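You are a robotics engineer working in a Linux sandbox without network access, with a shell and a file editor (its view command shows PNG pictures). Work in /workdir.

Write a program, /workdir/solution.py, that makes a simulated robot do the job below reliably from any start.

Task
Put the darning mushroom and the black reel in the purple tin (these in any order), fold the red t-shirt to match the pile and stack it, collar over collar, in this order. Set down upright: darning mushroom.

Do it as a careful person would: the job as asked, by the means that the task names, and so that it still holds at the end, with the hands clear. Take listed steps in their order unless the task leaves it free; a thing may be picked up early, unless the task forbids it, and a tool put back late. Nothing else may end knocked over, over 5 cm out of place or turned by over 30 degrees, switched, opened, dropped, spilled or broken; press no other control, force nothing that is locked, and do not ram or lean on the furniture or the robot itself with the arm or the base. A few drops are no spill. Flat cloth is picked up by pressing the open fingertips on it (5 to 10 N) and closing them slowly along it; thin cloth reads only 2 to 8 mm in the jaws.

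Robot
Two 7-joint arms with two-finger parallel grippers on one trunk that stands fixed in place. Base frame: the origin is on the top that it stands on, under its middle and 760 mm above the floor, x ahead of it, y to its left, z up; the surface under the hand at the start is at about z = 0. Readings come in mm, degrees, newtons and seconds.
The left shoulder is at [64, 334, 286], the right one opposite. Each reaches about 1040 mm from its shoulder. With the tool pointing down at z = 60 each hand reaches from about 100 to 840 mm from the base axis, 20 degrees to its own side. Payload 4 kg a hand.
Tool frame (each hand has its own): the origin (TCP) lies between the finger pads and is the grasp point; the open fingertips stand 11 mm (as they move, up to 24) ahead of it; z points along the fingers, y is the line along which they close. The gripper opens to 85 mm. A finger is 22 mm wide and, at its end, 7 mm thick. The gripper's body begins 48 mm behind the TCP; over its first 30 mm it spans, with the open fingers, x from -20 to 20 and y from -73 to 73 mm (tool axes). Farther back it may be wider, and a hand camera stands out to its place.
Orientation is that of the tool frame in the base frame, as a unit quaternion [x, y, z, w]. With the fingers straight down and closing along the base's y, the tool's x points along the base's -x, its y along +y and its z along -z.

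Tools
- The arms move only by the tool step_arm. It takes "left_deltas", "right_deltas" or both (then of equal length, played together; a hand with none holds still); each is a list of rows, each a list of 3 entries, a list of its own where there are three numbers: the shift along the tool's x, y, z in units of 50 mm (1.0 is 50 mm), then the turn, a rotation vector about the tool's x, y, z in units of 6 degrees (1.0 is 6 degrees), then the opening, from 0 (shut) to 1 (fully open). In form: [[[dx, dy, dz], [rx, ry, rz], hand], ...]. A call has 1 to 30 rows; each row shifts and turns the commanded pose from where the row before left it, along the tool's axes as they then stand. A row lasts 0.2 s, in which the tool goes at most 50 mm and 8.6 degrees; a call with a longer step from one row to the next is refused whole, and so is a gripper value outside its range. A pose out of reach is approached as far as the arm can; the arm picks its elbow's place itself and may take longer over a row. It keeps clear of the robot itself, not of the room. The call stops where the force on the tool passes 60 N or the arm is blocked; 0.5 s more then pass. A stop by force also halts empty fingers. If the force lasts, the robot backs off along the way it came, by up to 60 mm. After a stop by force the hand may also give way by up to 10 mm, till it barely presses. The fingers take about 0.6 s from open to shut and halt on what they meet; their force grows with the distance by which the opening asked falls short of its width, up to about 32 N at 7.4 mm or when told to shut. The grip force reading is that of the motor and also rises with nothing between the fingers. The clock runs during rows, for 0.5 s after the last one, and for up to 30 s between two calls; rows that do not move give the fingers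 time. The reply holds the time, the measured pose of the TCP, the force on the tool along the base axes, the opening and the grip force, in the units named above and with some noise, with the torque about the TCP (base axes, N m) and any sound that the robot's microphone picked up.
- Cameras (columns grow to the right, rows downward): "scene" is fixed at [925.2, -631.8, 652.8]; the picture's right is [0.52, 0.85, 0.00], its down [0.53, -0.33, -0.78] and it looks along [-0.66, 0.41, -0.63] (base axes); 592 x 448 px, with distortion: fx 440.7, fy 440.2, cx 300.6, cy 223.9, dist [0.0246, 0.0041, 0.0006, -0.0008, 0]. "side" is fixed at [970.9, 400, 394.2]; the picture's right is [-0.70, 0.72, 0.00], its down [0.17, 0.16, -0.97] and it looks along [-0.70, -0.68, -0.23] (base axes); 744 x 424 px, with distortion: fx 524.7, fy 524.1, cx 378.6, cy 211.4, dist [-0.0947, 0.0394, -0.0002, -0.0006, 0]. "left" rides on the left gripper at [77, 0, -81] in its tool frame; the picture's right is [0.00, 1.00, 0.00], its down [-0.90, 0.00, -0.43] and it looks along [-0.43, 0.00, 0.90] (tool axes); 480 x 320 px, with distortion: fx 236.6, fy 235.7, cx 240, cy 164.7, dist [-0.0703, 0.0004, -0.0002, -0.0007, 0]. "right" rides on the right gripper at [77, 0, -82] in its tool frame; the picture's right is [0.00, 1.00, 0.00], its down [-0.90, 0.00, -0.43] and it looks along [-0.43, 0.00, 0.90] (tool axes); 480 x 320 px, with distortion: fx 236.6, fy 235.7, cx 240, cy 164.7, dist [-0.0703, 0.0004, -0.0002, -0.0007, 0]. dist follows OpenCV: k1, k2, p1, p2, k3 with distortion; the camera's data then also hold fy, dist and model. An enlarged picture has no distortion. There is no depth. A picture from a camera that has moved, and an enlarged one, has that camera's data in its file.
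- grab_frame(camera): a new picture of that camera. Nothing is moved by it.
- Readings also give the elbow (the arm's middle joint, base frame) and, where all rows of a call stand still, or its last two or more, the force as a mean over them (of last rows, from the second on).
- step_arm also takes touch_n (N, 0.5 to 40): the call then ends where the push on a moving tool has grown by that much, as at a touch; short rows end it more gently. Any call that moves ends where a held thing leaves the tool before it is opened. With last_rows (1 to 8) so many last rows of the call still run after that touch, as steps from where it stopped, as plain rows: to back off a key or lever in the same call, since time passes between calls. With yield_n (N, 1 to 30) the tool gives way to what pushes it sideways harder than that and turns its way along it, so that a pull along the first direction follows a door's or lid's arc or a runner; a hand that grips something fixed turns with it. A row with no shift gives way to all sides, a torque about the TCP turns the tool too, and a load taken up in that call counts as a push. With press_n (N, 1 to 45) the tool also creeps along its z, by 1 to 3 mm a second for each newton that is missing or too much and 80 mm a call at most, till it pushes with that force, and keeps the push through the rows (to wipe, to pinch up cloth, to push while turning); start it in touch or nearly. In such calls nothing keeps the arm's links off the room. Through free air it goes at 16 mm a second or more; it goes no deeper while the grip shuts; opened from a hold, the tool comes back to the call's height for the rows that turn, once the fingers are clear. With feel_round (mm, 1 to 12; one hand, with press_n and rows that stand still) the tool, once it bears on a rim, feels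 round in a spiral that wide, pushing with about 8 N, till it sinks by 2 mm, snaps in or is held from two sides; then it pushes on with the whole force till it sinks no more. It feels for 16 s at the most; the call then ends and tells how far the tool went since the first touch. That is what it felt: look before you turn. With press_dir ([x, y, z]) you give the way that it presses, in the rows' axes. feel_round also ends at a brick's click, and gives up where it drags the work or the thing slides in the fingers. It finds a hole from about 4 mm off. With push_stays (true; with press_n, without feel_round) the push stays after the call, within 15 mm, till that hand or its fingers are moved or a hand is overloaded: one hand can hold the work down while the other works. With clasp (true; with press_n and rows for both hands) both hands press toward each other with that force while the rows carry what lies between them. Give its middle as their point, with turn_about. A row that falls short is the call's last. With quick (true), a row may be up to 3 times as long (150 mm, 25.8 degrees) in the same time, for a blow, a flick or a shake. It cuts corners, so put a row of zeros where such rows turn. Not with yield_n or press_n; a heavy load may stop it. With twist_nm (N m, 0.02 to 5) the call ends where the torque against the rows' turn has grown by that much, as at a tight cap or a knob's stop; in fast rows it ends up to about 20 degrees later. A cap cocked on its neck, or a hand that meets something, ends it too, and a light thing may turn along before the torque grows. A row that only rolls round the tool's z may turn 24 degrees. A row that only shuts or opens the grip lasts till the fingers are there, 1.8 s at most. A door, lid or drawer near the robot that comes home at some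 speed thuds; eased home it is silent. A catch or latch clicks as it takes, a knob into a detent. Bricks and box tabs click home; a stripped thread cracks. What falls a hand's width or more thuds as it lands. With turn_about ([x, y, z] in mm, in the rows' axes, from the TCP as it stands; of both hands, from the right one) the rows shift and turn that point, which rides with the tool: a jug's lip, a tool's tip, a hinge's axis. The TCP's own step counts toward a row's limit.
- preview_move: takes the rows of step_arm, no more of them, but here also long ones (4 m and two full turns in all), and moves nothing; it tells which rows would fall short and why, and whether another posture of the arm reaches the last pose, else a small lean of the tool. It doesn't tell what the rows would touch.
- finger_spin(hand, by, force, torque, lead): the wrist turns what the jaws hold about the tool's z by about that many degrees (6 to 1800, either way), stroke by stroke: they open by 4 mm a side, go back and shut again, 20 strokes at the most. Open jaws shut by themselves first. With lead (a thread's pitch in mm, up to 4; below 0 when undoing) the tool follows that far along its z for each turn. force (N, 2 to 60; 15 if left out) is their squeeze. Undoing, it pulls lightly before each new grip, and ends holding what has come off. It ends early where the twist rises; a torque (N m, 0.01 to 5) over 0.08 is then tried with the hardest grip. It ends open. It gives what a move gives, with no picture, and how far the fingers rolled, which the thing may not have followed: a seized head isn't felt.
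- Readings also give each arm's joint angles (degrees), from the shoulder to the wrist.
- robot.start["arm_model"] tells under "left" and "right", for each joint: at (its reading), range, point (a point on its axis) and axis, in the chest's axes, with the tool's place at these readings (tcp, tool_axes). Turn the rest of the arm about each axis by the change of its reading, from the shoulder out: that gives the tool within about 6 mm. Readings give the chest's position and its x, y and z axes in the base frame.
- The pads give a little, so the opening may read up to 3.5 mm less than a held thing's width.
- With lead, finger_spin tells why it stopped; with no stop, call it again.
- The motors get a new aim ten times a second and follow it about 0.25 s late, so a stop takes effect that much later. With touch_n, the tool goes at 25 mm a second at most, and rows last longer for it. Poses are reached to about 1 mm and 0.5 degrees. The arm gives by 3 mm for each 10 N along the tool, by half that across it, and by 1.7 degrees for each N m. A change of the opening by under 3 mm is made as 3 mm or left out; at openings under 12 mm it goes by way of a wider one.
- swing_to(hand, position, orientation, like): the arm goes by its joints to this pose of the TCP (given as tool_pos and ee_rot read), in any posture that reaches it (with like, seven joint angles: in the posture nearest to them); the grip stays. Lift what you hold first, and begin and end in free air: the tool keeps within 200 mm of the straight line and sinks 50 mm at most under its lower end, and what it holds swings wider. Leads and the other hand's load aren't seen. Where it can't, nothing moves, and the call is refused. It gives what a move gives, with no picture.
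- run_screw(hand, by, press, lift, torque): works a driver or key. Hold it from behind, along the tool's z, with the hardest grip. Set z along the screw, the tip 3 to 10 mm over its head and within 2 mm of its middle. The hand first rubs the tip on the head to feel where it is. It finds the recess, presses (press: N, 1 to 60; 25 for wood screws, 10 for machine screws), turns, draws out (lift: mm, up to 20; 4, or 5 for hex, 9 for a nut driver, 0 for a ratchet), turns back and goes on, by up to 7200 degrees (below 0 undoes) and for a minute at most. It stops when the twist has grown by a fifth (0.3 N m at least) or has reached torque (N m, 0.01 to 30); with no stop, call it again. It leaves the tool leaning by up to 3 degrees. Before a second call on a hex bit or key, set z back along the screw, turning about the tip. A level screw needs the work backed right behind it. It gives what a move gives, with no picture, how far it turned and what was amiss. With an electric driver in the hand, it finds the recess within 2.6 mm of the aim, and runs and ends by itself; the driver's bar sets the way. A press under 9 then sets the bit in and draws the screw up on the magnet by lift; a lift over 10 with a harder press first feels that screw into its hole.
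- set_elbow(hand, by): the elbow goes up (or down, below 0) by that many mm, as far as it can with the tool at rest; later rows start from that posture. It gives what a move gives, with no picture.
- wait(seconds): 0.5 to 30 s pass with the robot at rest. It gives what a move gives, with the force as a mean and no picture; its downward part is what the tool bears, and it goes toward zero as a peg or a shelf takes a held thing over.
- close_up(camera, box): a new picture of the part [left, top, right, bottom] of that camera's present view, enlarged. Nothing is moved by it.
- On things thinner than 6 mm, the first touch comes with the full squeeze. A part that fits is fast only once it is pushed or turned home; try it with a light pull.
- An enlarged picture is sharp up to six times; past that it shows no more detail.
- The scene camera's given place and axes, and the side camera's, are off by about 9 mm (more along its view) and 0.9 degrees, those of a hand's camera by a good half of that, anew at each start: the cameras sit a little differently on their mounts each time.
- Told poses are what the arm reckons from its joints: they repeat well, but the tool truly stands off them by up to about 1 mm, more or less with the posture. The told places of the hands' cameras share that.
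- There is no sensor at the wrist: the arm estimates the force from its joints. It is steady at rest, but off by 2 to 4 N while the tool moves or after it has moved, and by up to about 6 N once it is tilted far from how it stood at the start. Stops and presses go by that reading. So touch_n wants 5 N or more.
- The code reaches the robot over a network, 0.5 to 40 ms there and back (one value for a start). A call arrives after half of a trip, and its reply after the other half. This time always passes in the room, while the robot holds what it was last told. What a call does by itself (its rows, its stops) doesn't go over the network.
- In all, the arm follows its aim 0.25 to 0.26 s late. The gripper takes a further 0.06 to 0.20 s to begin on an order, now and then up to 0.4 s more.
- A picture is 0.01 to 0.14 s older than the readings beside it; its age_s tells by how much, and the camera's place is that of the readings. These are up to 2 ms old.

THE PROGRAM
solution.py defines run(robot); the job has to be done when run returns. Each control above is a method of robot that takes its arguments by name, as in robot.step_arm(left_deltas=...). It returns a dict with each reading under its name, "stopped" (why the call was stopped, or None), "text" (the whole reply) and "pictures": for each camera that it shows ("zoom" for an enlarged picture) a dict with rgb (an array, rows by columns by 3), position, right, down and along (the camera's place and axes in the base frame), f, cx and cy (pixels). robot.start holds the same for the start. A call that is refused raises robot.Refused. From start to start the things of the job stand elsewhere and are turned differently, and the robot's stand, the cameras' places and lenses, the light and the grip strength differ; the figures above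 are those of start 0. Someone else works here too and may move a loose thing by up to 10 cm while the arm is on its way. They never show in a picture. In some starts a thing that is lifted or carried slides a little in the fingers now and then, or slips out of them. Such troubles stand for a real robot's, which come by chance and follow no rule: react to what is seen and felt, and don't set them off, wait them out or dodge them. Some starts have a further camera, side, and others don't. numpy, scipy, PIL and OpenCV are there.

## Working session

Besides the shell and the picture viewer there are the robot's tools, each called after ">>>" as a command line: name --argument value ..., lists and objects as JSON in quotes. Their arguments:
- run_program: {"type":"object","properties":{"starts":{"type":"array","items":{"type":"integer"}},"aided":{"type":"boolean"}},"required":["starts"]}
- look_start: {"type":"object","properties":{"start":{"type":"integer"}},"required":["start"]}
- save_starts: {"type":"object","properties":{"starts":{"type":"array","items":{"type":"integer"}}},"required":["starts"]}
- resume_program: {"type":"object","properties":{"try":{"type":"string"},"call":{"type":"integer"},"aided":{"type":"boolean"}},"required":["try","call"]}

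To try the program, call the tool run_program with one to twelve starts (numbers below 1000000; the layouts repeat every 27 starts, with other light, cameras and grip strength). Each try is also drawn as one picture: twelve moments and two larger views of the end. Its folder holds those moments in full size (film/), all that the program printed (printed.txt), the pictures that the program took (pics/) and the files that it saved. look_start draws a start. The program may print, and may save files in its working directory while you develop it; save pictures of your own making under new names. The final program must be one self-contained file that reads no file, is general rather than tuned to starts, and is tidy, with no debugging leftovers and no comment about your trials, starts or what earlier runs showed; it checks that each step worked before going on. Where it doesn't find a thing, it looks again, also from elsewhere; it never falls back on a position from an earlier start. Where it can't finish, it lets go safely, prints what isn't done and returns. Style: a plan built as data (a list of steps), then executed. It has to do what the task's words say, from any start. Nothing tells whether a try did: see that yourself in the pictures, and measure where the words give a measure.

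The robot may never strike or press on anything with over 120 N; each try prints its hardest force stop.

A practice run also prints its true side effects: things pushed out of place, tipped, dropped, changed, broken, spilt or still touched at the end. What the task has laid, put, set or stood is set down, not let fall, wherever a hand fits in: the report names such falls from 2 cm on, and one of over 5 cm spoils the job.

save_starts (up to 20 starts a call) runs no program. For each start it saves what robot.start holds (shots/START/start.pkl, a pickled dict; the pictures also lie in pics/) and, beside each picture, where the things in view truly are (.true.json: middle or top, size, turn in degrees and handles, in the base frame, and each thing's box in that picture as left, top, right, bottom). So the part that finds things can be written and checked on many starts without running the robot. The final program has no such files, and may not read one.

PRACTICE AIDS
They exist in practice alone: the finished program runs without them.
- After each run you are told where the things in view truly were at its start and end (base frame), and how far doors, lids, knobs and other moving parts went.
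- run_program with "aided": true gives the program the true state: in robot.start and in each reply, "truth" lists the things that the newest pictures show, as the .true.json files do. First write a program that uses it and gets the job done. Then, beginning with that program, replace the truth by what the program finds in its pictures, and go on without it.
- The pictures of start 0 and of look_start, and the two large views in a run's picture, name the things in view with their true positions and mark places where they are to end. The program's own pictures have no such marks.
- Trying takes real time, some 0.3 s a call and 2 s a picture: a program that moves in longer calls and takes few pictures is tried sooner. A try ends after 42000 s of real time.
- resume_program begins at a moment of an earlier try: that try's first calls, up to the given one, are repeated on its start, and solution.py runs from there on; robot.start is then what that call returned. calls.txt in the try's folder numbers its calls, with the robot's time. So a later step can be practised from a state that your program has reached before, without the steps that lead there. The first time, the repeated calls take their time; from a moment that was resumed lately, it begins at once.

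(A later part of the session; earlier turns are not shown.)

```bash
cd /workdir && cat src/g_cloth.py
```

```text
# ---------------------------------------------------------------- handling cloth

INSET, THIN, HELD_GAP, PINCH_HOVER, IN_TURN, MOST_PITCH = 24.0, 2.0, 0.5, 70.0, 2.5, 15.0
LEANS = np.arange(-54.0, 55, 6)


def heel(lean):
    """How far the middle of a leaning fingertip lies beside its lower corner."""
    return 10 * np.cos(np.radians(lean)) * np.clip(lean / 11, -1, 1)


@dataclass
class Hold:
    """A pinch at an edge: the inner finger comes down on the spot and the outer one sweeps the edge up to it."""
    spot: np.ndarray
    inward: np.ndarray
    ground: float = 0.0
    thickness: float = THIN
    leeway: float = 35.0
    inset: float = INSET
    least_gap: float = HELD_GAP

    @property
    def gap(self):
        return self.inset + 16

    def variants(self):
        """The hold itself and turned about its spot, each with a cost."""
        return [(2.0 * abs(way), replace(self, inward=toward(heading(self.inward) + way * self.leeway)))
                for way in (0, 1, -1)]

    def aim(self, yaw):
        side, lean = left_of(self.inward), np.radians(LEANS)
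        tilts = LEANS[:, None] * side + np.degrees(np.arcsin(self.thickness / self.gap)) * self.inward
        height = (self.ground - 0.5 + self.thickness / 2 + 10 * np.abs(np.sin(lean))
                  - (FINGERTIP - finger_length(self.gap)) * np.cos(lean))
        place = self.spot - self.gap / 2 * self.inward + heel(LEANS)[:, None] * side
        return Aim(np.c_[place, height], yaw, self.gap, tilts=tilts)

    def heights(self, pose):
        """How high the inner and the outer fingertip stand."""
        axes, half = axes_of(pose), max(pose[GAP], self.thickness) / 2
        way = np.sign(axes[:2, 1] @ self.inward)
        corners = np.array([[(x, side * (half + y), finger_length(2 * half)) for x in (-11, 11) for y in (0, 7)]
                            for side in (way, -way)])
        return tcp_of(pose)[2] + (corners @ axes[2]).min(1)

    def seated(self, pose, heights):
        """The pose pitched and raised so that its fingertips stand at these heights, the inner one at any rate."""
        pose = pose.copy()
        for _ in range(4):
            pitch, misses = pose[TILT] @ self.inward, heights - self.heights(pose)
            wanted = pitch + np.degrees((misses[0] - misses[1]) / (max(pose[GAP], self.thickness) + 7))
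            pose[TILT] += (np.clip(wanted, 0, MOST_PITCH) - pitch) * self.inward
        return moved(pose, up=heights[0] - self.heights(pose)[0])

    def closing(self, pose, share):
        """The pose part way through shutting on the inner finger, with both fingertips kept down."""
        return self.seated(moved(pose, share * (self.gap / 2 - 2) * self.inward, gap=(1 - share) * self.gap),
                           self.heights(pose))


def landing_aim(point, yaw):
    """An aim for letting go, with no finger lower than the point and little lean along the closing line."""
    ahead, sideways = (grid.ravel()[:, None] for grid in np.meshgrid(LEANS, np.arange(-24.0, 25, 8)))
    rise = 10 * np.abs(np.sin(np.radians(ahead))) + 15 * np.abs(np.sin(np.radians(sideways)))
    return Aim(point + rise * [0, 0, 1], yaw, tilts=ahead * toward(yaw) + sideways * toward(yaw + 90),
               extra=(sideways[:, 0] / 12) ** 2)


@dataclass
class Move:
    """Pinch, carry along a course of ({hand: point}, turn), and let go with a stroke that lays the edge flat.

    A hand that changes its lean twists the cloth in it; `steadiness` is the weight given to avoiding that.
    """
    holds: dict
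    course: list
    stroke: np.ndarray
    outcome: np.ndarray = None
    span: float = 0.0
    cost: float = 0.0
    relay: object = None
    steadiness: float = 0.0
    yaws: dict = None
    pinches: list = None
    path: list = None

    def key(self):
        return id(self.course), self.steadiness, tuple(self.yaws.values())

    def relaxed(self, price=0.0):
        """The move with less weight on steady hands."""
        return replace(self, steadiness=self.steadiness / 4, cost=self.cost + price)


def laying_profile(depth, run_up):
    """Places along and above the ground through which cloth of that depth is lowered so that it trails."""
    return ((depth + 75 + run_up, depth + 36), (depth - 25 + 0.9 * run_up, depth - 20),
            (0.6 * depth + 0.2 * run_up, 0.6 * depth), (50, 48), (0, 10))


def laying_course(holds, span, frame, side, depth, run_up, level=0.0):
    """Lifts the cloth till it hangs, and lowers it while moving, so that it trails along the frame's axis."""
    spots, profile = {hand: hold.spot for hand, hold in holds.items()}, laying_profile(depth, run_up)
    across = {hand: side * span / 2 * (1 if hand == "left" else -1) for hand in holds}
    if len(holds) == 2:
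        turn = wrap(heading(side * left_of(frame.axis)) - heading(spots["left"] - spots["right"]))
    else:
        turn = wrap(heading(frame.axis) - heading(*(hold.inward for hold in holds.values())))
    course = [({hand: np.r_[frame.at(along, across[hand]), level + height] for hand in holds}, turn)
              for along, height in profile]
    middle, top = np.mean(list(spots.values()), 0), frame.at(profile[0][0])
    lift = Frame(middle + 0.3 * (top - middle), toward(heading(side * left_of(frame.axis)) - 0.7 * turn))
    height = depth + level + 30 if level else 0.85 * depth
    return [({hand: np.r_[lift.at(side * across[hand]), height] for hand in holds}, 0.3 * turn)] + course


def folding_course(holds, landings):
    """Arcs over which the held edges turn over to their landing points."""
    course = []
    for angle in np.radians([35, 70, 110, 145, 180]):
        share, points = (1 - np.cos(angle)) / 2, {}
        for hand, hold in holds.items():
            start = np.r_[hold.spot, 4]
            way = landings[hand] - start
            points[hand] = start + share * way + [0, 0, (6 + 0.35 * norm(way)) * np.sin(angle)]
        course.append((points, 0.0))
    return course


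def hovering(hands, poses, up=PINCH_HOVER):
    """The poses with these hands raised."""
    return {hand: moved(pose, up=up * (hand in hands)) for hand, pose in poses.items()}


class ClothHands:
    """Plans and makes moves with cloth in one hand or both."""

    def __init__(self, eyes):
        self.eyes, self.arms, self.planner = eyes, eyes.arms, eyes.planner
        self.thicknesses, self.missed, self.moves_made = [], [], 0

    def grips(self, hand, hold):
        """The best few ways for a hand to take this hold, with its camera on either side.

        Each is its whole cost, the part of it that is due to turning the hold, the hold and the yaw.
        """
        grips, bearing = [], self.planner.bearing(hand, hold.spot)
        for side in (90, -90):
            options = []
            for cost, variant in hold.variants():
                yaw = bearing + wrap(heading(variant.inward) + side - bearing)
                options.append((cost + self.planner.fit({hand: variant.aim(yaw)})[1], cost, variant, yaw))
            grips += sorted(options, key=lambda option: option[0])[:2]
        grips.sort(key=lambda grip: grip[0])
        return [grip for grip in grips if grip[0] < grips[0][0] + 4 * FEASIBLE]

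    def stage(self, move, points, turn, last):
        """Poses for one stage of a course, with the hands turned as far as they can, and the cost."""
        aims, twist = {}, 0.0
        pinches = {hand: poses[hand] for hands, poses in move.pinches for hand in hands}
        for hand, point in points.items():
            bearing, wanted = self.planner.bearing(hand, point), move.yaws[hand] + turn
            yaw = np.clip(wanted, bearing - 130, bearing + 130)
            twist += (yaw - wanted) ** 2 * ((len(points) - 0.97) / 625 + move.steadiness)
            point = point + (not move.span) * np.r_[heel(lean_of(pinches[hand])) * toward(yaw), 0]
            aim = Aim(point, yaw)
            if last:
                before, after = (landing_aim(point + share * np.r_[move.stroke, 0], yaw) for share in (0, 1))
                costs = [self.planner.options(hand, landing)[1] for landing in (before, after)]
                aim = replace(before, extra=before.extra + (costs[1] - costs[0]).clip(0))
            aims[hand] = aim.steadied(pinches[hand], move.steadiness)
        poses, cost = self.planner.fit(aims)
        return poses, cost + twist

    def trace(self, move, bound=np.inf):
        """Poses along a move's course and their worst cost; gives up once that passes the bound."""
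        path, worst = [], 0.0
        for points, turn in reversed(move.course):
            if worst < bound:
                poses, cost = self.stage(move, points, turn, not path)
                path, worst = [poses] + path, max(worst, cost)
        return path, worst

    def pinch_aim(self, move, hand):
        """The aim for a hold, which favours the leans that the hand can still have where it lets go."""
        aim, (points, turn) = move.holds[hand].aim(move.yaws[hand]), move.course[-1]
        landing = landing_aim(points[hand], move.yaws[hand] + turn)
        changes = aim.leans()[:, None] - landing.leans()
        costs = (self.planner.options(hand, landing)[1] + move.steadiness * changes ** 2).min(1)
        return replace(aim, extra=costs - costs.min())

    def pinches(self, move):
        """The cost and the list of (hands, poses) for taking the holds at once or, where it is tight, in turn."""
        holds, aims = move.holds, {hand: self.pinch_aim(move, hand) for hand in move.holds}
        poses, cost = self.planner.fit(aims)
        options = [(cost, [(list(holds), poses)])]
        for one, two in itertools.permutations(holds, 2) if cost > IN_TURN + 1 else ():
            waiting = Aim(np.r_[holds[two].spot, holds[two].ground + PINCH_HOVER + 20], move.yaws[two], holds[two].gap)
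            first, first_cost = self.planner.fit({one: aims[one], two: waiting})
            holding = Aim(np.r_[holds[one].spot, holds[one].ground + 26], move.yaws[one])
            second, cost = self.planner.fit({two: aims[two], one: holding.steadied(first[one], move.steadiness / 4)})
            options.append((IN_TURN + first_cost + cost, [([one], first), ([two], second)]))
        return min(options, key=lambda option: option[0])

    def plan(self, move, bound, barred):
        """The move with the cheapest hand poses filled in, or None if it costs more than the bound."""
        best = None
        base = move.cost + 8 * sum(norm(hold.spot - spot) < 30 for hold in move.holds.values() for spot in self.missed)
        for grips in itertools.product(*(self.grips(hand, hold) for hand, hold in move.holds.items())):
            alone, turning, holds, yaws = (dict(zip(move.holds, values)) for values in zip(*grips))
            option = replace(move, holds=holds, yaws=yaws)
            if base + sum(alone.values()) < bound and option.key() not in barred:
                cost, option.pinches = self.pinches(option)
                cost += base + sum(turning.values())
                option.path, worst = self.trace(option, bound - cost)
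                if cost + worst < bound:
                    bound = option.cost = cost + worst
                    best = option
        return best

    def choose(self, moves, limit=3 * FEASIBLE, barred=()):
        """The cheapest of these moves, or None if all of them cost more than the limit."""
        best = None
        for move in sorted(moves, key=lambda move: move.cost):
            bound = best.cost if best else limit
            if move.cost < bound:
                best = self.plan(move, bound, barred) or best
        return best

    def get_ready(self, move):
        """Brings the hands over the holds; tells whether the arms can make the whole move from there."""
        way = [poses for hands, pinch in move.pinches for poses in (hovering(hands, pinch), pinch)] + move.path
        try:
            self.arms.travel(way[0], way[1:])
        except Shortfall:
            return False
        return self.arms.can_follow(way[1:2] + self.planner.ease({**self.arms.pose, **way[1]}, way[2:]))

    def make(self, moves, cloth, limit):
        """Makes the cheapest of these moves that the arms can follow, and gives it; None if there is none."""
        moves, barred = list(moves), []
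        moves += [move.relaxed(FEASIBLE) for move in moves if move.steadiness]
        while len(barred) < 6:
            move = self.choose(moves, limit, barred)
            if move is None:
                break
            if self.get_ready(move):
                self.perform(move, cloth)
                return move
            barred.append(move.key())
        return None

    def correction(self, hand, hold, cloth):
        """How far the edge lies from where it was seen before, by a close look from the hovering hand."""
        sheet = Sheet(hold.spot, 100, 1.0)
        rgb, seen = self.eyes.view(hand).from_above(sheet, hold.ground + 6)
        red = opened(is_red(rgb), 1)
        nearest = ndimage.distance_transform_edt(~seen, return_distances=False, return_indices=True)
        distance = sheet.distance(red[tuple(nearest)])
        edge = cloth.outline[norm(cloth.outline - (hold.spot - hold.inset * hold.inward)) < 38]
        shifts = np.array(list(itertools.product(np.arange(-24.0, 25), repeat=2)))
        misfit = np.abs(sheet.read(distance, edge + shifts[:, None])).clip(0, 10).mean(1) if len(edge) else 0
        shift = shifts[(misfit + 0.08 * norm(shifts)).argmin()]
        if sheet.read(distance, hold.spot + shift) > 2 or np.min(misfit) > 8.5:
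            raise Trouble("the cloth is not where it was seen")
        return shift

    def check_holds(self, hands):
        if any(self.arms.gap(hand) < HELD_GAP for hand in hands):
            raise Trouble("the cloth is not in the fingers")

    def press_on(self, holds, poses, force):
        """Touches down with the inner fingers and then with the outer ones; gives poses in which both press."""
        arms, steep, inner = self.arms, {}, {}
        arms.come_down({hand: hold.seated(poses[hand], np.full(2, hold.ground - 2)) for hand, hold in holds.items()})
        for hand, hold in holds.items():
            inner[hand] = hold.heights(arms.now(hand))[0]
            outer = max(hold.ground, inner[hand] - hold.thickness - 5)
            steep[hand] = hold.seated(poses[hand], np.array([inner[hand] + 3, outer]))
        arms.move(hovering(steep, steep, 2), hovering(steep, steep, -3.5), rows=2)
        return {hand: hold.seated(poses[hand], np.r_[inner[hand], hold.heights(arms.now(hand))[1]] - GIVE * force)
                for hand, hold in holds.items()}

    def pinch(self, holds, poses, cloth):
        """Presses the open fingertips on the cloth and closes them along it; a hand with too little tries again."""
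        arms = self.arms
        poses = {hand: moved(poses[hand], self.correction(hand, hold, cloth)) for hand, hold in holds.items()}
        arms.move(hovering(poses, poses, 55), hovering(poses, poses, 32))
        for force, enough in ((10, 1.0), (14, 1.0), (18, 0.5)):
            pressed = self.press_on({hand: holds[hand] for hand in poses}, poses, force)
            shares = np.linspace(0, 1, 1 + int(max(hold.gap for hold in holds.values()) / 5))
            arms.move(*({hand: holds[hand].closing(pose, share) for hand, pose in pressed.items()} for share in shares))
            poses = {hand: moved(pose, 5 * holds[hand].inward) for hand, pose in poses.items()
                     if arms.gap(hand) < max(HELD_GAP, enough * holds[hand].least_gap)}
            if not poses:
                return
            arms.shift(poses, gap=18)
            arms.move(hovering(poses, poses, 14), rows=2)
        self.missed += [holds[hand].spot for hand in poses]
        raise Trouble("the cloth does not come into the fingers")

    def stretch(self, span):
        """Raises the two holds and draws them apart to this span, or till the cloth is taut; gives the span."""
        arms = self.arms
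        height = max(pose[2] for pose in arms.pose.values()) + 80
        arms.carry([self.planner.fit({hand: Aim(np.r_[pose[:2], height], pose[YAW], liked=pose[TILT])
                                      for hand, pose in arms.pose.items()})[0]])
        line = arms.pose["left"][:2] - arms.pose["right"][:2]
        if span < norm(line) + 6:
            return norm(line)
        widening = unit(line) * (span - norm(line)) / 2
        slack = arms.move(self.planner.fit({
            hand: Aim(pose[:3] + np.r_[widening * way, 0], pose[YAW], liked=pose[TILT])
            for (hand, pose), way in zip(arms.pose.items(), (1, -1))})[0], step=5, touch_n=5)
        self.check_holds(HANDS)
        return norm(arms.pose["left"][:2] - arms.pose["right"][:2]) - (0 if slack else 10)

    def narrowed(self, move, span):
        """The path for a held line of another length, with the change shared as suits the arms best."""
        options = []
        for share in (0.5, 0.0, 1.0):
            course = []
            for points, turn in move.course:
                change = unit(points["right"] - points["left"]) * (move.span - span)
                course.append(({"left": points["left"] + share * change,
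                                "right": points["right"] - (1 - share) * change}, turn))
            path, cost = self.trace(replace(move, course=course))
            options.append((cost + abs(share - 0.5) * abs(move.span - span) / 20, path))
        return min(options, key=lambda option: option[0])[1]

    def perform(self, move, cloth):
        for index, (hands, poses) in enumerate(move.pinches):
            if index:
                self.arms.carry([hovering(hands, poses)])
            self.pinch({hand: move.holds[hand] for hand in hands}, poses, cloth)
        self.thicknesses, self.missed = [self.arms.gap(hand) for hand in move.holds], []
        self.moves_made += 1
        self.arms.carry(self.narrowed(move, self.stretch(move.span)) if move.span else move.path)
        self.check_holds(move.holds)
        self.let_go(move.holds, move.stroke)

    def let_go(self, hands, stroke):
        """Opens the jaws, tips the standing edge over with one finger and presses it down."""
        steps = ((0, 0, 18), (0, 0, 30), (0, 1, 30), (0.1, 4, 30), (0.4, 6, 30), (0.72, 2, 30), (0.95, -5, 30),
                 (1, -9, 30), (1, -9, 30), (1, 20, 30), (1, 66, 30))
        self.arms.move(*({hand: moved(self.arms.pose[hand], share * stroke, up, gap) for hand in hands}
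                         for share, up, gap in steps))
```

```bash
cd /workdir && cat src/h_spread.py src/i_fold.py src/j_job.py
```

```text
# ---------------------------------------------------------------- spreading the shirt

FURTHER_MOVE, PLEATS, STROKE, RUN_UP, MOST_RELAYS, MOST_MOVES = 5.0, 20.0, 34.0, 100.0, 9, 46
RELAY_PAIRS = [(a, b) for a, b in itertools.permutations(CORNERS, 2) if a[0] == b[0] or a[1] == b[1]]

# The ground that the laid cloth covers, behind and beside the held line.
LINE_SHAPE = mirrored([(-30, 0), (120, 55), (250, 70), (390, 70), (505, 30)])
LONG_SHAPE = mirrored([(-15, 0), (-15, 120), (0, 255), (110, 240), (220, 200), (330, 155), (330, 0)])
DEEP_SHAPE = mirrored([(-20, 60), (-10, 170), (120, 200), (250, 235), (350, 220), (430, 170), (430, 0)])
FLAT_SHAPE = np.r_[PATTERN, mirrored([(0, 50), (0, 105), (85, 158), (170, 158)])]


def corner_grip(corner, pair):
    """The way from a corner of a held pair to its pinch, and the pinch's inward direction, in the shirt's frame."""
    name, side = corner
    if name == "cuff":
        return INSET * CORNER_INWARD[corner], CORNER_INWARD[corner]
    if pair[0][0] == pair[1][0]:
        return np.array([INSET, -18.0 * side]), np.array([1.0, 0.0])
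    return np.array([18.0, -INSET * side]), np.array([0.0, -side])


def spots_of(pair, face):
    """Where two corners are pinched, in the frame of a shirt that lies face down (1) or face up (-1)."""
    return [(CORNERS[corner] + corner_grip(corner, pair)[0]) * [1, face] for corner in pair]


class Relay:
    """Laying the shirt flat by two of its corners, with a given face down."""

    def __init__(self, pair, face):
        self.pair, self.face = pair, face
        self.kind = pair[0][0] if pair[0][0] == pair[1][0] else "side"
        self.finishes = face == 1 and self.kind == "hem"
        left, right = spots_of(pair, face)
        middle, trailing = (left + right) / 2, left_of(unit(right - left))
        self.side = np.sign(trailing @ (SHIRT_MIDDLE - middle))
        self.held = Frame(middle, self.side * trailing)
        self.span, self.shape = norm(left - right), self.held.local(FLAT_SHAPE)

    def leaves_smooth(self, smooth):
        """Hanging from the cuffs shakes pleats out, hanging from the hem keeps them, and from a side makes them."""
        return self.kind == "cuff" or self.kind == "hem" and smooth

    def result(self, frames):
        """The shirt's frames after it has been laid from these frames of the held line."""
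        origin, ahead = (frames.at(*self.held.local(np.array(point))) for point in ((0.0, 0.0), (1.0, 0.0)))
        return Frame(origin, ahead - origin)


class Placer:
    """Finds where on the desk the shirt can be laid so that the next moves are in reach."""

    def __init__(self, desk, hands):
        self.desk, self.hands, self.planner = desk, hands, hands.planner
        self.relays = [Relay(pair, face) for pair in RELAY_PAIRS for face in (1, -1)]
        axes = toward(np.arange(0.0, 360, 10))
        self.frames = Frame(np.repeat(desk.places, len(axes), 0), np.tile(axes, (len(desk.places), 1)))
        self.samples = []
        self.sample_folds()
        self.least_cost = min(cost + self.side_cost(frame) for cost, frame in self.samples)
        self.rankings = self.rank_relays()

    @staticmethod
    def spaced(frames, cost, count, distance, angle):
        """The cheapest frames, with their costs, that differ by that distance or that angle."""
        cost, chosen = cost.copy(), []
        while len(chosen) < count and cost.min() < np.inf:
            best = Frame(frames.origin[cost.argmin()], frames.axis[cost.argmin()])
            chosen.append((cost.min(), best))
            cost[(norm(frames.origin - best.origin) < distance) & (frames.axis @ best.axis > toward(angle)[0])] = np.inf
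        return chosen

    def layings(self, hands, span, side, shape, overhang, run_up=0.0):
        """The better frames for the held line, with cloth of this shape trailing along their axes, and their costs."""
        frames, depth = self.frames, shape[:, 0].max()

        def reach(along, z):
            if len(hands) == 1:
                return self.planner.reach(hands[0], frames.at(along), z)
            return self.planner.reach_of_both(frames.at(along, side * span / 2), frames.at(along, -side * span / 2), z)

        cost = np.maximum(reach(0, 0), reach(*laying_profile(depth, run_up)[0]))
        keep = np.argsort(cost + self.desk.crowding(frames.at(depth * 0.9), 40))[:len(cost) // 5]
        frames, cost = Frame(frames.origin[keep], frames.axis[keep]), cost[keep]
        cost += np.max([self.desk.crowding(frames.at(u, v), overhang) for u, v in shape], 0)
        cost += 0.3 * np.max([self.desk.crowding(frames.at(u + 40 + 0.5 * run_up, v), 250)
                              for u, v in shape if u > depth / 2], 0)
        return frames, cost

    def rank(self, hands, span, side, shape, afterwards, overhang):
        frames, cost = self.layings(hands, span, side, shape, overhang)
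        return self.spaced(frames, cost + afterwards(frames), 3, 70, 18)

    def side_cost(self, frames):
        """A cost for folding in the sides of a shirt that lies in these frames."""
        return np.max([self.planner.reach_of_either(frames.at(u, side * v))
                       + self.desk.crowding(frames.at(u, side * v), -5)
                       for side in (1, -1) for u, v in ((-20, 80), (10, 150), (325, 225), (440, 70))], 0)

    def end_cost(self, frame):
        """The cost of folding a shirt in this frame in half and of stacking it."""
        before, after = ([(along, SHOULDER_HOLD), (along, -SHOULDER_HOLD)] for along in (NECK[0] - 6, -PAST_HEM))
        moves = (self.hands.choose([move.relaxed()]) for move in (
            halving_move(frame, before, 0), stack_move(frame, after, -PAST_HEM - 6, 193, self.desk)))
        return max(move.cost if move else 5 * FEASIBLE for move in moves)

    def sample_folds(self):
        """Rates the last moves in frames all over the desk, and then more densely among the better ones."""
        frames = self.frames
        ends = [self.planner.reach_of_both(frames.at(u, SHOULDER_HOLD), frames.at(u, -SHOULDER_HOLD))
                for u in (10, 400)]
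        turn = np.abs(wrap(heading(frames.axis) - heading(self.desk.pile.axis)))
        cost = self.side_cost(frames) + np.max(ends, 0) + over(turn - 60, 15)
        for count, distance, angle in ((60, 45, 15), (30, 30, 8), (20, 20, 8)):
            chosen = self.spaced(frames, cost, count, distance, angle)
            self.samples += [(self.end_cost(frame), frame) for _, frame in chosen]
            cost = self.folding_cost(frames)

    def folding_cost(self, frames):
        """A cost for folding and stacking a shirt that lies face down in these frames, from the samples around."""
        weights = np.array([np.exp(-(norm(frames.origin - frame.origin) / 30) ** 2
                                   - (norm(frames.axis - frame.axis) / 0.2) ** 2) for _, frame in self.samples])
        costs = np.array([cost for cost, _ in self.samples])
        return self.side_cost(frames) + (costs @ weights + 0.03 * 5 * FEASIBLE) / (weights.sum(0) + 0.03)

    def rank_relays(self):
        """The best frames for each relay of a smooth or a pleated shirt, rated with all the moves that must follow."""
        layings, picks, costs = {}, {}, {}
        for relay in self.relays:
            layings[relay] = frames, cost = self.layings(HANDS, relay.span, relay.side, relay.shape, -10, RUN_UP)
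            result = relay.result(frames)
            picks[relay] = {pair: self.planner.reach_of_both(*(result.at(*spot) for spot in spots_of(pair, relay.face)))
                            for pair in RELAY_PAIRS}
            costs[relay, True] = cost + (self.folding_cost(result) if relay.finishes else np.inf)
            costs[relay, False] = costs[relay, True] + PLEATS
        for _ in range(4):
            least = {key: cost.min() for key, cost in costs.items()}
            for relay, smooth in costs:
                onward = np.min([picks[relay][other.pair] + least[other, relay.leaves_smooth(smooth)]
                                 for other in self.relays], 0)
                costs[relay, smooth] = np.minimum(costs[relay, smooth], layings[relay][1] + FURTHER_MOVE + onward)
        least = {smooth: min(costs[relay, smooth].min() for relay in self.relays) for smooth in (True, False)}
        return {(relay, smooth): self.spaced(layings[relay][0], cost - least[smooth], 4, 70, 18)
                for (relay, smooth), cost in costs.items()}

    def line_frames(self, hand):
        def afterwards(frames):
            ends = frames.at(0), frames.at(460)
            return np.minimum(self.planner.reach_of_both(*ends), self.planner.reach_of_both(*ends[::-1]))
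        if hand not in self.rankings:
            self.rankings[hand] = self.rank([hand], 0, 1, LINE_SHAPE, afterwards, -45)
        return self.rankings[hand]

    def sheet_frames(self, span, side, shape):
        def afterwards(frames):
            far = shape[:, 0].max() - 30
            return 0.4 * self.planner.reach_of_both(frames.at(far, side * 150), frames.at(far, -side * 150))
        if (span, side) not in self.rankings:
            self.rankings[span, side] = self.rank(HANDS, span, side, shape, afterwards, -30)
        return self.rankings[span, side]


class Spreader:
    """Turns the heap into a flat shirt, face down, one looked-at move after the other."""

    def __init__(self, shirt):
        self.shirt, self.desk, self.hands = shirt, shirt.desk, shirt.hands
        self.placer = Placer(shirt.desk, shirt.hands)
        self.last, self.blind_lays, self.doubts, self.tried = None, 0, 0, []

    def laying(self, holds, span, side, shape, ranking, extra, relay=None):
        for cost, frame in ranking:
            course = laying_course(holds, span, frame, side, shape[:, 0].max(), RUN_UP if relay else 0)
            lift, top = (np.array(list(points.values()))[:, :2] for points, _ in course[:2])
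            sweep = self.desk.crowding(np.r_[lift, (lift + top) / 2], 200).max()
            yield Move(holds, course, -STROKE * frame.axis, np.array([frame.at(u, v) for u, v in shape]), span,
                       0.7 * cost + extra + 0.3 * sweep, relay)

    def hold_at(self, tip):
        spot = tip.point + INSET * tip.inward
        return Hold(spot, tip.inward, self.desk.level(spot))

    def usable(self, *tips):
        """Whether one hand can pinch this tip, or the left and the right hand these two."""
        return all(self.desk.overhang(tip.point) < 5 for tip in tips) and (
            len(tips) == 1 or self.hands.planner.reach_of_both(*(tip.point for tip in tips)) < 14)

    def drags(self, cloth):
        """Hanging the shirt from one tip and drawing it out into a line."""
        tips = [tip for tip in cloth.tips() if self.usable(tip)][:4]
        if len(tips) < 2:
            others = (cloth.tip_at(point) for point in cloth.outline[::len(cloth.outline) // 6])
            tips += filter(self.usable, others)
        for tip, hand in itertools.product(tips, HANDS):
            yield from self.laying({hand: self.hold_at(tip)}, 0, 1, LINE_SHAPE, self.placer.line_frames(hand),
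                                   40 * (tip.share - 0.2) + 0.5)

    def stretches(self, tips, extra):
        """Stretching the shirt between two tips, whichever corners they may be."""
        span, shape = (470, LONG_SHAPE) if norm(tips[0].point - tips[1].point) > 345 else (290, DEEP_SHAPE)
        for order, side in itertools.product(itertools.permutations(tips), (1, -1)):
            if self.usable(*order):
                holds = {hand: self.hold_at(tip) for hand, tip in zip(HANDS, order)}
                yield from self.laying(holds, span, side, shape, self.placer.sheet_frames(span, side, shape), extra)

    def untanglings(self, cloth):
        """The two ends of a line; after a stretch, the tip that hung lowest and one of those that were held."""
        tips = cloth.tips()
        if self.last is None or len(tips) < 2 or self.blind_lays >= 3:
            return
        held = [pose[:2] for pose in self.last.path[-1].values()]
        near = [min(tips, key=lambda tip: norm(tip.point - spot) + 150 * tip.share) for spot in held]
        if len(held) == 1:
            far = max(tips, key=lambda tip: norm(tip.point - held[0]) - 200 * tip.share)
        else:
            line = Frame(held[0], unit(held[1] - held[0]))
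            far = max(tips, key=lambda tip: abs(line.local(tip.point)[1]) - 500 * tip.share)
        for tip, thickness in zip(near, self.hands.thicknesses):
            if norm(tip.point - far.point) > (300 if len(held) == 1 else 170):
                yield from self.stretches((tip, far), 15 * tip.share + 0.8 * thickness - 7)

    def relayings(self, cloth, lie, frame, face):
        """Laying the shirt flat by two neighbouring corners that are in sight."""
        corners = cloth.corners(lie, frame)
        smooth = lie.level if lie.folded else cloth.roughness(frame) < self.tolerance()
        for relay in self.placer.relays:
            pair = [(name, side * face) for name, side in relay.pair]
            if all(corner in corners for corner in pair) and self.usable(*(corners[corner] for corner in pair)):
                repeats = len(list(itertools.takewhile(relay.kind.__eq__, reversed(self.tried))))
                holds, doubt = {}, (2.0 if smooth and relay.kind == "hem" else 8.0) * repeats
                for hand, corner in zip(HANDS, pair):
                    tip, (offset, inward) = corners[corner], map(frame.turned, corner_grip(corner, pair))
                    holds[hand] = self.hold_at(tip)
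                    if corner[0] == "hem" and cloth.distance(tip.point + offset) < -9:
                        holds[hand] = replace(holds[hand], spot=tip.point + offset, inward=inward)
                    doubt += over(norm(tip.point - frame.at(*CORNERS[corner])) - 15, 20)
                yield from self.laying(holds, relay.span + 12, relay.side, relay.shape,
                                       self.placer.rankings[relay, smooth], doubt, relay)

    def tolerance(self):
        return 0.9 + 0.1 * min(self.doubts, 5)

    def can_be_folded(self, cloth, frame):
        """Whether the shirt lies smooth and in reach; each refusal makes the next verdict milder."""
        cost = self.placer.side_cost(frame) + self.placer.end_cost(frame)
        good = max(cloth.roughness(frame), cost / (self.placer.least_cost + 2 * FEASIBLE)) < self.tolerance()
        self.doubts += not good
        return good

    def spread(self):
        """Gives the frame of the flat shirt."""
        self.last = None
        while self.hands.moves_made < MOST_MOVES:
            cloth, move = self.shirt.look(), None
            lie, frame = cloth.recognise()
            if lie:
                face = self.last.relay.face if lie.folded and self.last and self.last.relay else 1
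                if cloth.distance(frame.at(NAPE[0] - 30)) < 0 and self.shirt.shows_front(frame):
                    face = -1
                if face == 1 and not lie.folded and self.can_be_folded(cloth, frame):
                    self.tried = []
                    return frame
            untanglings, self.last = list(self.untanglings(cloth)), None
            if lie and len(self.tried) < MOST_RELAYS:
                move = self.shirt.handle(self.relayings(cloth, lie, frame, face), cloth, 6 * FEASIBLE)
                self.tried += [move.relay.kind] if move else []
            if move is None:
                move = self.shirt.handle(untanglings, cloth, 3 * FEASIBLE)
                self.blind_lays += 1
            if move is None:
                move, self.blind_lays, self.tried = self.shirt.handle(self.drags(cloth), cloth, 8 * FEASIBLE), 0, []
            if move is None:
                raise Trouble("the shirt lies out of reach")
            self.last = move
        raise Trouble("the shirt does not come to lie flat")


# ---------------------------------------------------------------- folding and stacking

SHOULDER_HOLD, SHOULDER_INSET, PAST_HEM, LAY_LEAD, FRONT_SEAM = 66.0, 52.0, 24.0, 11.0, 0.06

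# Where along the shirt a side crease is gauged, and how much cloth a fold needs to spare there.
CREASE_GAUGES, FOLD_SLACKS = (70.0, 320.0), (1.0, 13.0)


def halving_move(frame, edges, hem):
    """Turns the shoulders, which the hands meet at these places of the frame, over to just past the hem."""
    holds, landings = {}, {}
    mirror = (np.mean(edges, 0)[0] + hem - PAST_HEM) / 2
    for hand, (along, across) in zip(HANDS, edges):
        holds[hand] = Hold(frame.at(along - SHOULDER_INSET, across), -frame.axis, 0, 4, 12, SHOULDER_INSET, 3.0)
        landings[hand] = np.r_[frame.at(2 * mirror - along + SHOULDER_INSET, across), 24]
    return Move(holds, folding_course(holds, landings), -(SHOULDER_INSET + 6) * frame.axis, steadiness=0.008)


def stack_move(frame, edges, collar, crease, desk):
    """Lifts the folded shirt by its shoulders and its hem and lays it on the pile, the crease first."""
    holds, pile, middle = {}, desk.pile, (collar + crease) / 2
    for hand, (along, across) in zip(HANDS, edges):
        holds[hand] = Hold(frame.at(along + SHOULDER_INSET, across), frame.axis, desk.level(frame.at(middle)),
                           7, 12, SHOULDER_INSET, 6.2)
    along, across = np.mean(edges, 0) + [SHOULDER_INSET, 0]
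    line = Frame(pile.at(along - middle - LAY_LEAD, across), pile.axis)
    course = laying_course(holds, edges[0][1] - edges[1][1] + 8, line, 1, crease - along, 30, PILE_TOP + 10)
    return Move(holds, course, -(SHOULDER_INSET + 6) * pile.axis, corners_of(pile, *desk.pile_size), steadiness=0.008)


class Shirt:
    """Spreads, folds and stacks the red t-shirt; its frame runs from the middle of the hem to the collar."""

    def __init__(self, eyes, desk):
        self.eyes, self.desk, self.hands = eyes, desk, ClothHands(eyes)
        self.spreader = Spreader(self)
        self.expected = ring(desk.shirt_place, 140)
        self.frame = self.hand = self.view = None

    def look(self, z=5.0):
        self.hand, self.view, sheet, mask = self.eyes.inspect(is_red, z, 0.2 * SHIRT_AREA, self.expected)
        cloth = Cloth(sheet, mask, self.view.from_above(sheet, z)[0])
        self.expected = cloth.outline[::len(cloth.outline) // 14]
        return cloth

    def shows_front(self, frame, z=5.0):
        collar = corners_of(Frame(frame.at(NAPE[0] - 45), frame.axis), 170, 200)
        close = self.eyes.close_up(self.hand, self.view, at_level(collar, z))
        return neckline(close, Frame(frame.at(NAPE[0]), frame.axis), z, is_red) > FRONT_SEAM

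    def handle(self, moves, cloth, limit):
        move = self.hands.make(moves, cloth, limit)
        if move and move.outcome is not None:
            self.expected = move.outcome
        return move

    def spread(self):
        self.frame = self.spreader.spread()

    def creases(self, cloth, side):
        """How far from the middle this side is to be creased, given how wide the other side has come out."""
        half = self.desk.pile_size[1] / 2 - 2
        along, across = (self.frame.local(cloth.outline) * [1, -side]).T
        others = np.array([np.median(across[(np.abs(along - u) < 50) & (across > 0)]) for u in CREASE_GAUGES])
        return half + np.where(others < half + 35, (half - others).clip(-7, 10), 0)

    def flap_holds(self, cloth, side, creases, allowance):
        """Holds on what lies beyond the side crease: the sleeve and the hem's corner, or else the farthest bulge."""
        along, across = (self.frame.local(cloth.outline) * [1, side]).T
        beyond = across - np.interp(along, CREASE_GAUGES, creases)

        def hold(u):
            edge = across[np.abs(along - u) < 7].max()
            return Hold(self.frame.at(u, side * (edge - INSET + 2)), -side * left_of(self.frame.axis))

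        if beyond.max() < allowance:
            return []
        corner = (across - along).argmax()
        sleeve = np.where(along > 240, across - 0.2 * np.abs(along - 325), 0).argmax()
        if beyond[corner] > 25 and beyond[sleeve] > 25:
            return [hold(along[sleeve]), hold(along[corner] + 15)]
        farthest = along[beyond > beyond.max() - 4]
        return [hold(max(np.median(farthest), along[corner] + 15))]

    def flap_move(self, holds, creases):
        """Turns the holds over the crease; a sleeve lands higher, as it comes to lie on more cloth."""
        landings = {}
        for hand, hold in holds.items():
            along, across = self.frame.local(hold.spot)
            crease = np.interp(along, CREASE_GAUGES, creases + FOLD_SLACKS)
            place = self.frame.at(along, np.sign(across) * (crease - max(abs(across) - crease, 16)))
            landings[hand] = np.r_[place, 23 if along > 240 else 15]
        stroke = STROKE * next(iter(holds.values())).inward
        return Move(holds, folding_course(holds, landings), stroke, steadiness=0.002)

    def check_length(self, cloth):
        (hem, _), (top, _) = cloth.extent(self.frame)
        if abs(hem - 10) > 40 or abs(top - NECK[0] + 5) > 35:
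            raise Untidy("the shirt has shifted")

    def fold_side(self, side):
        for allowance in (20, 20, 22, 28, 34):
            cloth = self.look()
            self.check_length(cloth)
            creases = self.creases(cloth, side)
            holds = self.flap_holds(cloth, side, creases, allowance)
            if not holds:
                return
            both = [self.flap_move(dict(zip(HANDS, order)), creases) for order in itertools.permutations(holds, 2)]
            single = [self.flap_move({hand: holds[0]}, creases) for hand in HANDS]
            if not (self.handle(both, cloth, 2.5 * FEASIBLE) or self.handle(single, cloth, 6 * FEASIBLE)):
                raise Untidy("a side of the shirt lies out of reach")
        raise Untidy("a side of the shirt does not stay folded in")

    def folded(self, cloth, length):
        """Sets the frame on the folded shirt's middle line; gives its lower and upper end, if it is square."""
        inner = cloth.sheet.distance(opened(cloth.mask, 10)) < 1
        box = rectangle(cloth.sheet, inner)[0]
        axis = toward(heading(self.frame.axis) + wrap(heading(box.axis) - heading(self.frame.axis), 90))
        self.frame = Frame(box.origin - axis * self.frame.local(box.origin)[0], axis)
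        least, most = cloth.extent(self.frame)
        size = most - least
        if (np.abs(size - [length, self.desk.pile_size[1]]) > [0.1 * length, 22]).any():
            raise Untidy("the folded shirt is not of the pile's size")
        if cloth.sheet.area(cloth.mask) < 0.84 * size.prod():
            raise Untidy("the folded shirt is not square")
        return least[0], most[0]

    def shoulder_edges(self, cloth, end):
        """Where the left and the right pinch meet the shoulders, at the frame's upper (1) or lower (-1) end."""
        along, across = (self.frame.local(cloth.points) * [end, 1]).T
        neck = np.percentile(across[along > along.max() - 16], [2, 98]).mean().clip(-9, 9)
        places = neck + SHOULDER_HOLD, neck - SHOULDER_HOLD
        return [(end * along[np.abs(across - place) < 6].max(), place) for place in places]

    def halve(self):
        cloth = self.look(8)
        if np.ptp(cloth.extent(self.frame)[:, 0]) > 0.75 * NECK[0]:
            hem = self.folded(cloth, NECK[0] - 10)[0]
            if not self.handle([halving_move(self.frame, self.shoulder_edges(cloth, 1), hem)], cloth, 6 * FEASIBLE):
                raise Untidy("the shoulders lie out of reach")
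            self.expected = corners_of(Frame(self.frame.at(hem + 85), self.frame.axis), *self.desk.pile_size)
            cloth = self.look(12)
        self.folded(cloth, self.desk.pile_size[0])

    def stack(self):
        if not self.desk.level(self.expected.mean(0)):
            self.desk.find_pile(corners_of(self.desk.pile, *self.desk.pile_size))
            self.put_on_pile(self.look(12))
        self.frame, half = self.desk.pile, self.desk.pile_size / 2
        for attempt in range(3):
            cloth = self.look(PILE_TOP + 10)
            if np.abs(cloth.extent(self.desk.pile) - [-half, half]).max() < 22 + 2 * attempt:
                self.folded(cloth, self.desk.pile_size[0])
                return
            if attempt < 2:
                self.put_on_pile(cloth)
        raise Untidy("the shirt does not lie square on the pile")

    def put_on_pile(self, cloth):
        collar, crease = self.folded(cloth, self.desk.pile_size[0])
        move = stack_move(self.frame, self.shoulder_edges(cloth, -1), collar, crease, self.desk)
        if not self.handle([move], cloth, 6 * FEASIBLE):
            raise Untidy("the folded shirt cannot be carried to the pile")


# ---------------------------------------------------------------- the job

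class Job:
    """The robot's parts, and what has been found of the things."""

    def __init__(self, robot):
        self.arms = Arms(robot, Planner(robot.start))
        self.eyes = Eyes(robot, self.arms)
        self.tin = self.shirt = None

    def find_tin(self):
        self.tin = Tin(self.eyes)

    def survey_desk(self):
        desk = Desk(self.eyes, self.tin)
        self.arms.planner.heights = desk.heights
        self.shirt = Shirt(self.eyes, desk)

    def let_go(self):
        """Lowers whatever the hands may hold till they touch, opens them and raises them."""
        arms = self.arms
        holding = [hand for hand in HANDS if arms.pose[hand][GAP] == 0 and arms.gap(hand) > HELD_GAP]
        with suppress(Trouble):
            if holding:
                arms.carry([{hand: moved(arms.pose[hand], up=min(0, 90 - arms.pose[hand][2])) for hand in holding}])
                arms.move({hand: moved(arms.pose[hand], up=min(0, 15 - arms.pose[hand][2])) for hand in holding},
                          step=5, touch_n=6)
        for hand in HANDS:
            with suppress(Trouble):
                if arms.pose[hand][GAP] < 40:
                    arms.shift([hand], gap=42)
                if arms.pose[hand][2] < 110:
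                    arms.shift([hand], up=110 - arms.pose[hand][2])


@dataclass
class Step:
    """A part of the job; the plan goes on without one that is not needed by those after it."""
    name: str
    action: object
    tries: int = 5
    needed: bool = True


SPREAD = Step("spread the shirt face down", lambda job: job.shirt.spread(), 8)
PLAN = [
    Step("calibrate the hand cameras", lambda job: job.eyes.calibrate()),
    Step("find the tin", lambda job: job.find_tin()),
    Step("stand the darning mushroom in the tin", lambda job: job.tin.stow(MUSHROOM), needed=False),
    Step("stand the black reel in the tin", lambda job: job.tin.stow(REEL), needed=False),
    Step("survey the desk", lambda job: job.survey_desk()),
    SPREAD,
    Step("fold in the shirt's left side", lambda job: job.shirt.fold_side(1)),
    Step("fold in the shirt's right side", lambda job: job.shirt.fold_side(-1)),
    Step("fold the shirt's upper half down", lambda job: job.shirt.halve()),
    Step("stack the shirt on the pile", lambda job: job.shirt.stack()),
]


def run(robot):
    job, index, failures, undone = Job(robot), 0, [0] * len(PLAN), []
    while index < len(PLAN):
        step = PLAN[index]
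        try:
            step.action(job)
            index += 1
        except (Trouble, robot.Refused) as trouble:
            print(f"{step.name}: {trouble}")
            job.let_go()
            failures[index] += 1
            if failures[index] < step.tries:
                index = PLAN.index(SPREAD) if isinstance(trouble, Untidy) else index
            else:
                end = len(PLAN) if step.needed else index + 1
                undone, index = undone + [left.name for left in PLAN[index:end]], end
    print("not done: " + "; ".join(undone) if undone else "all steps are done")
```

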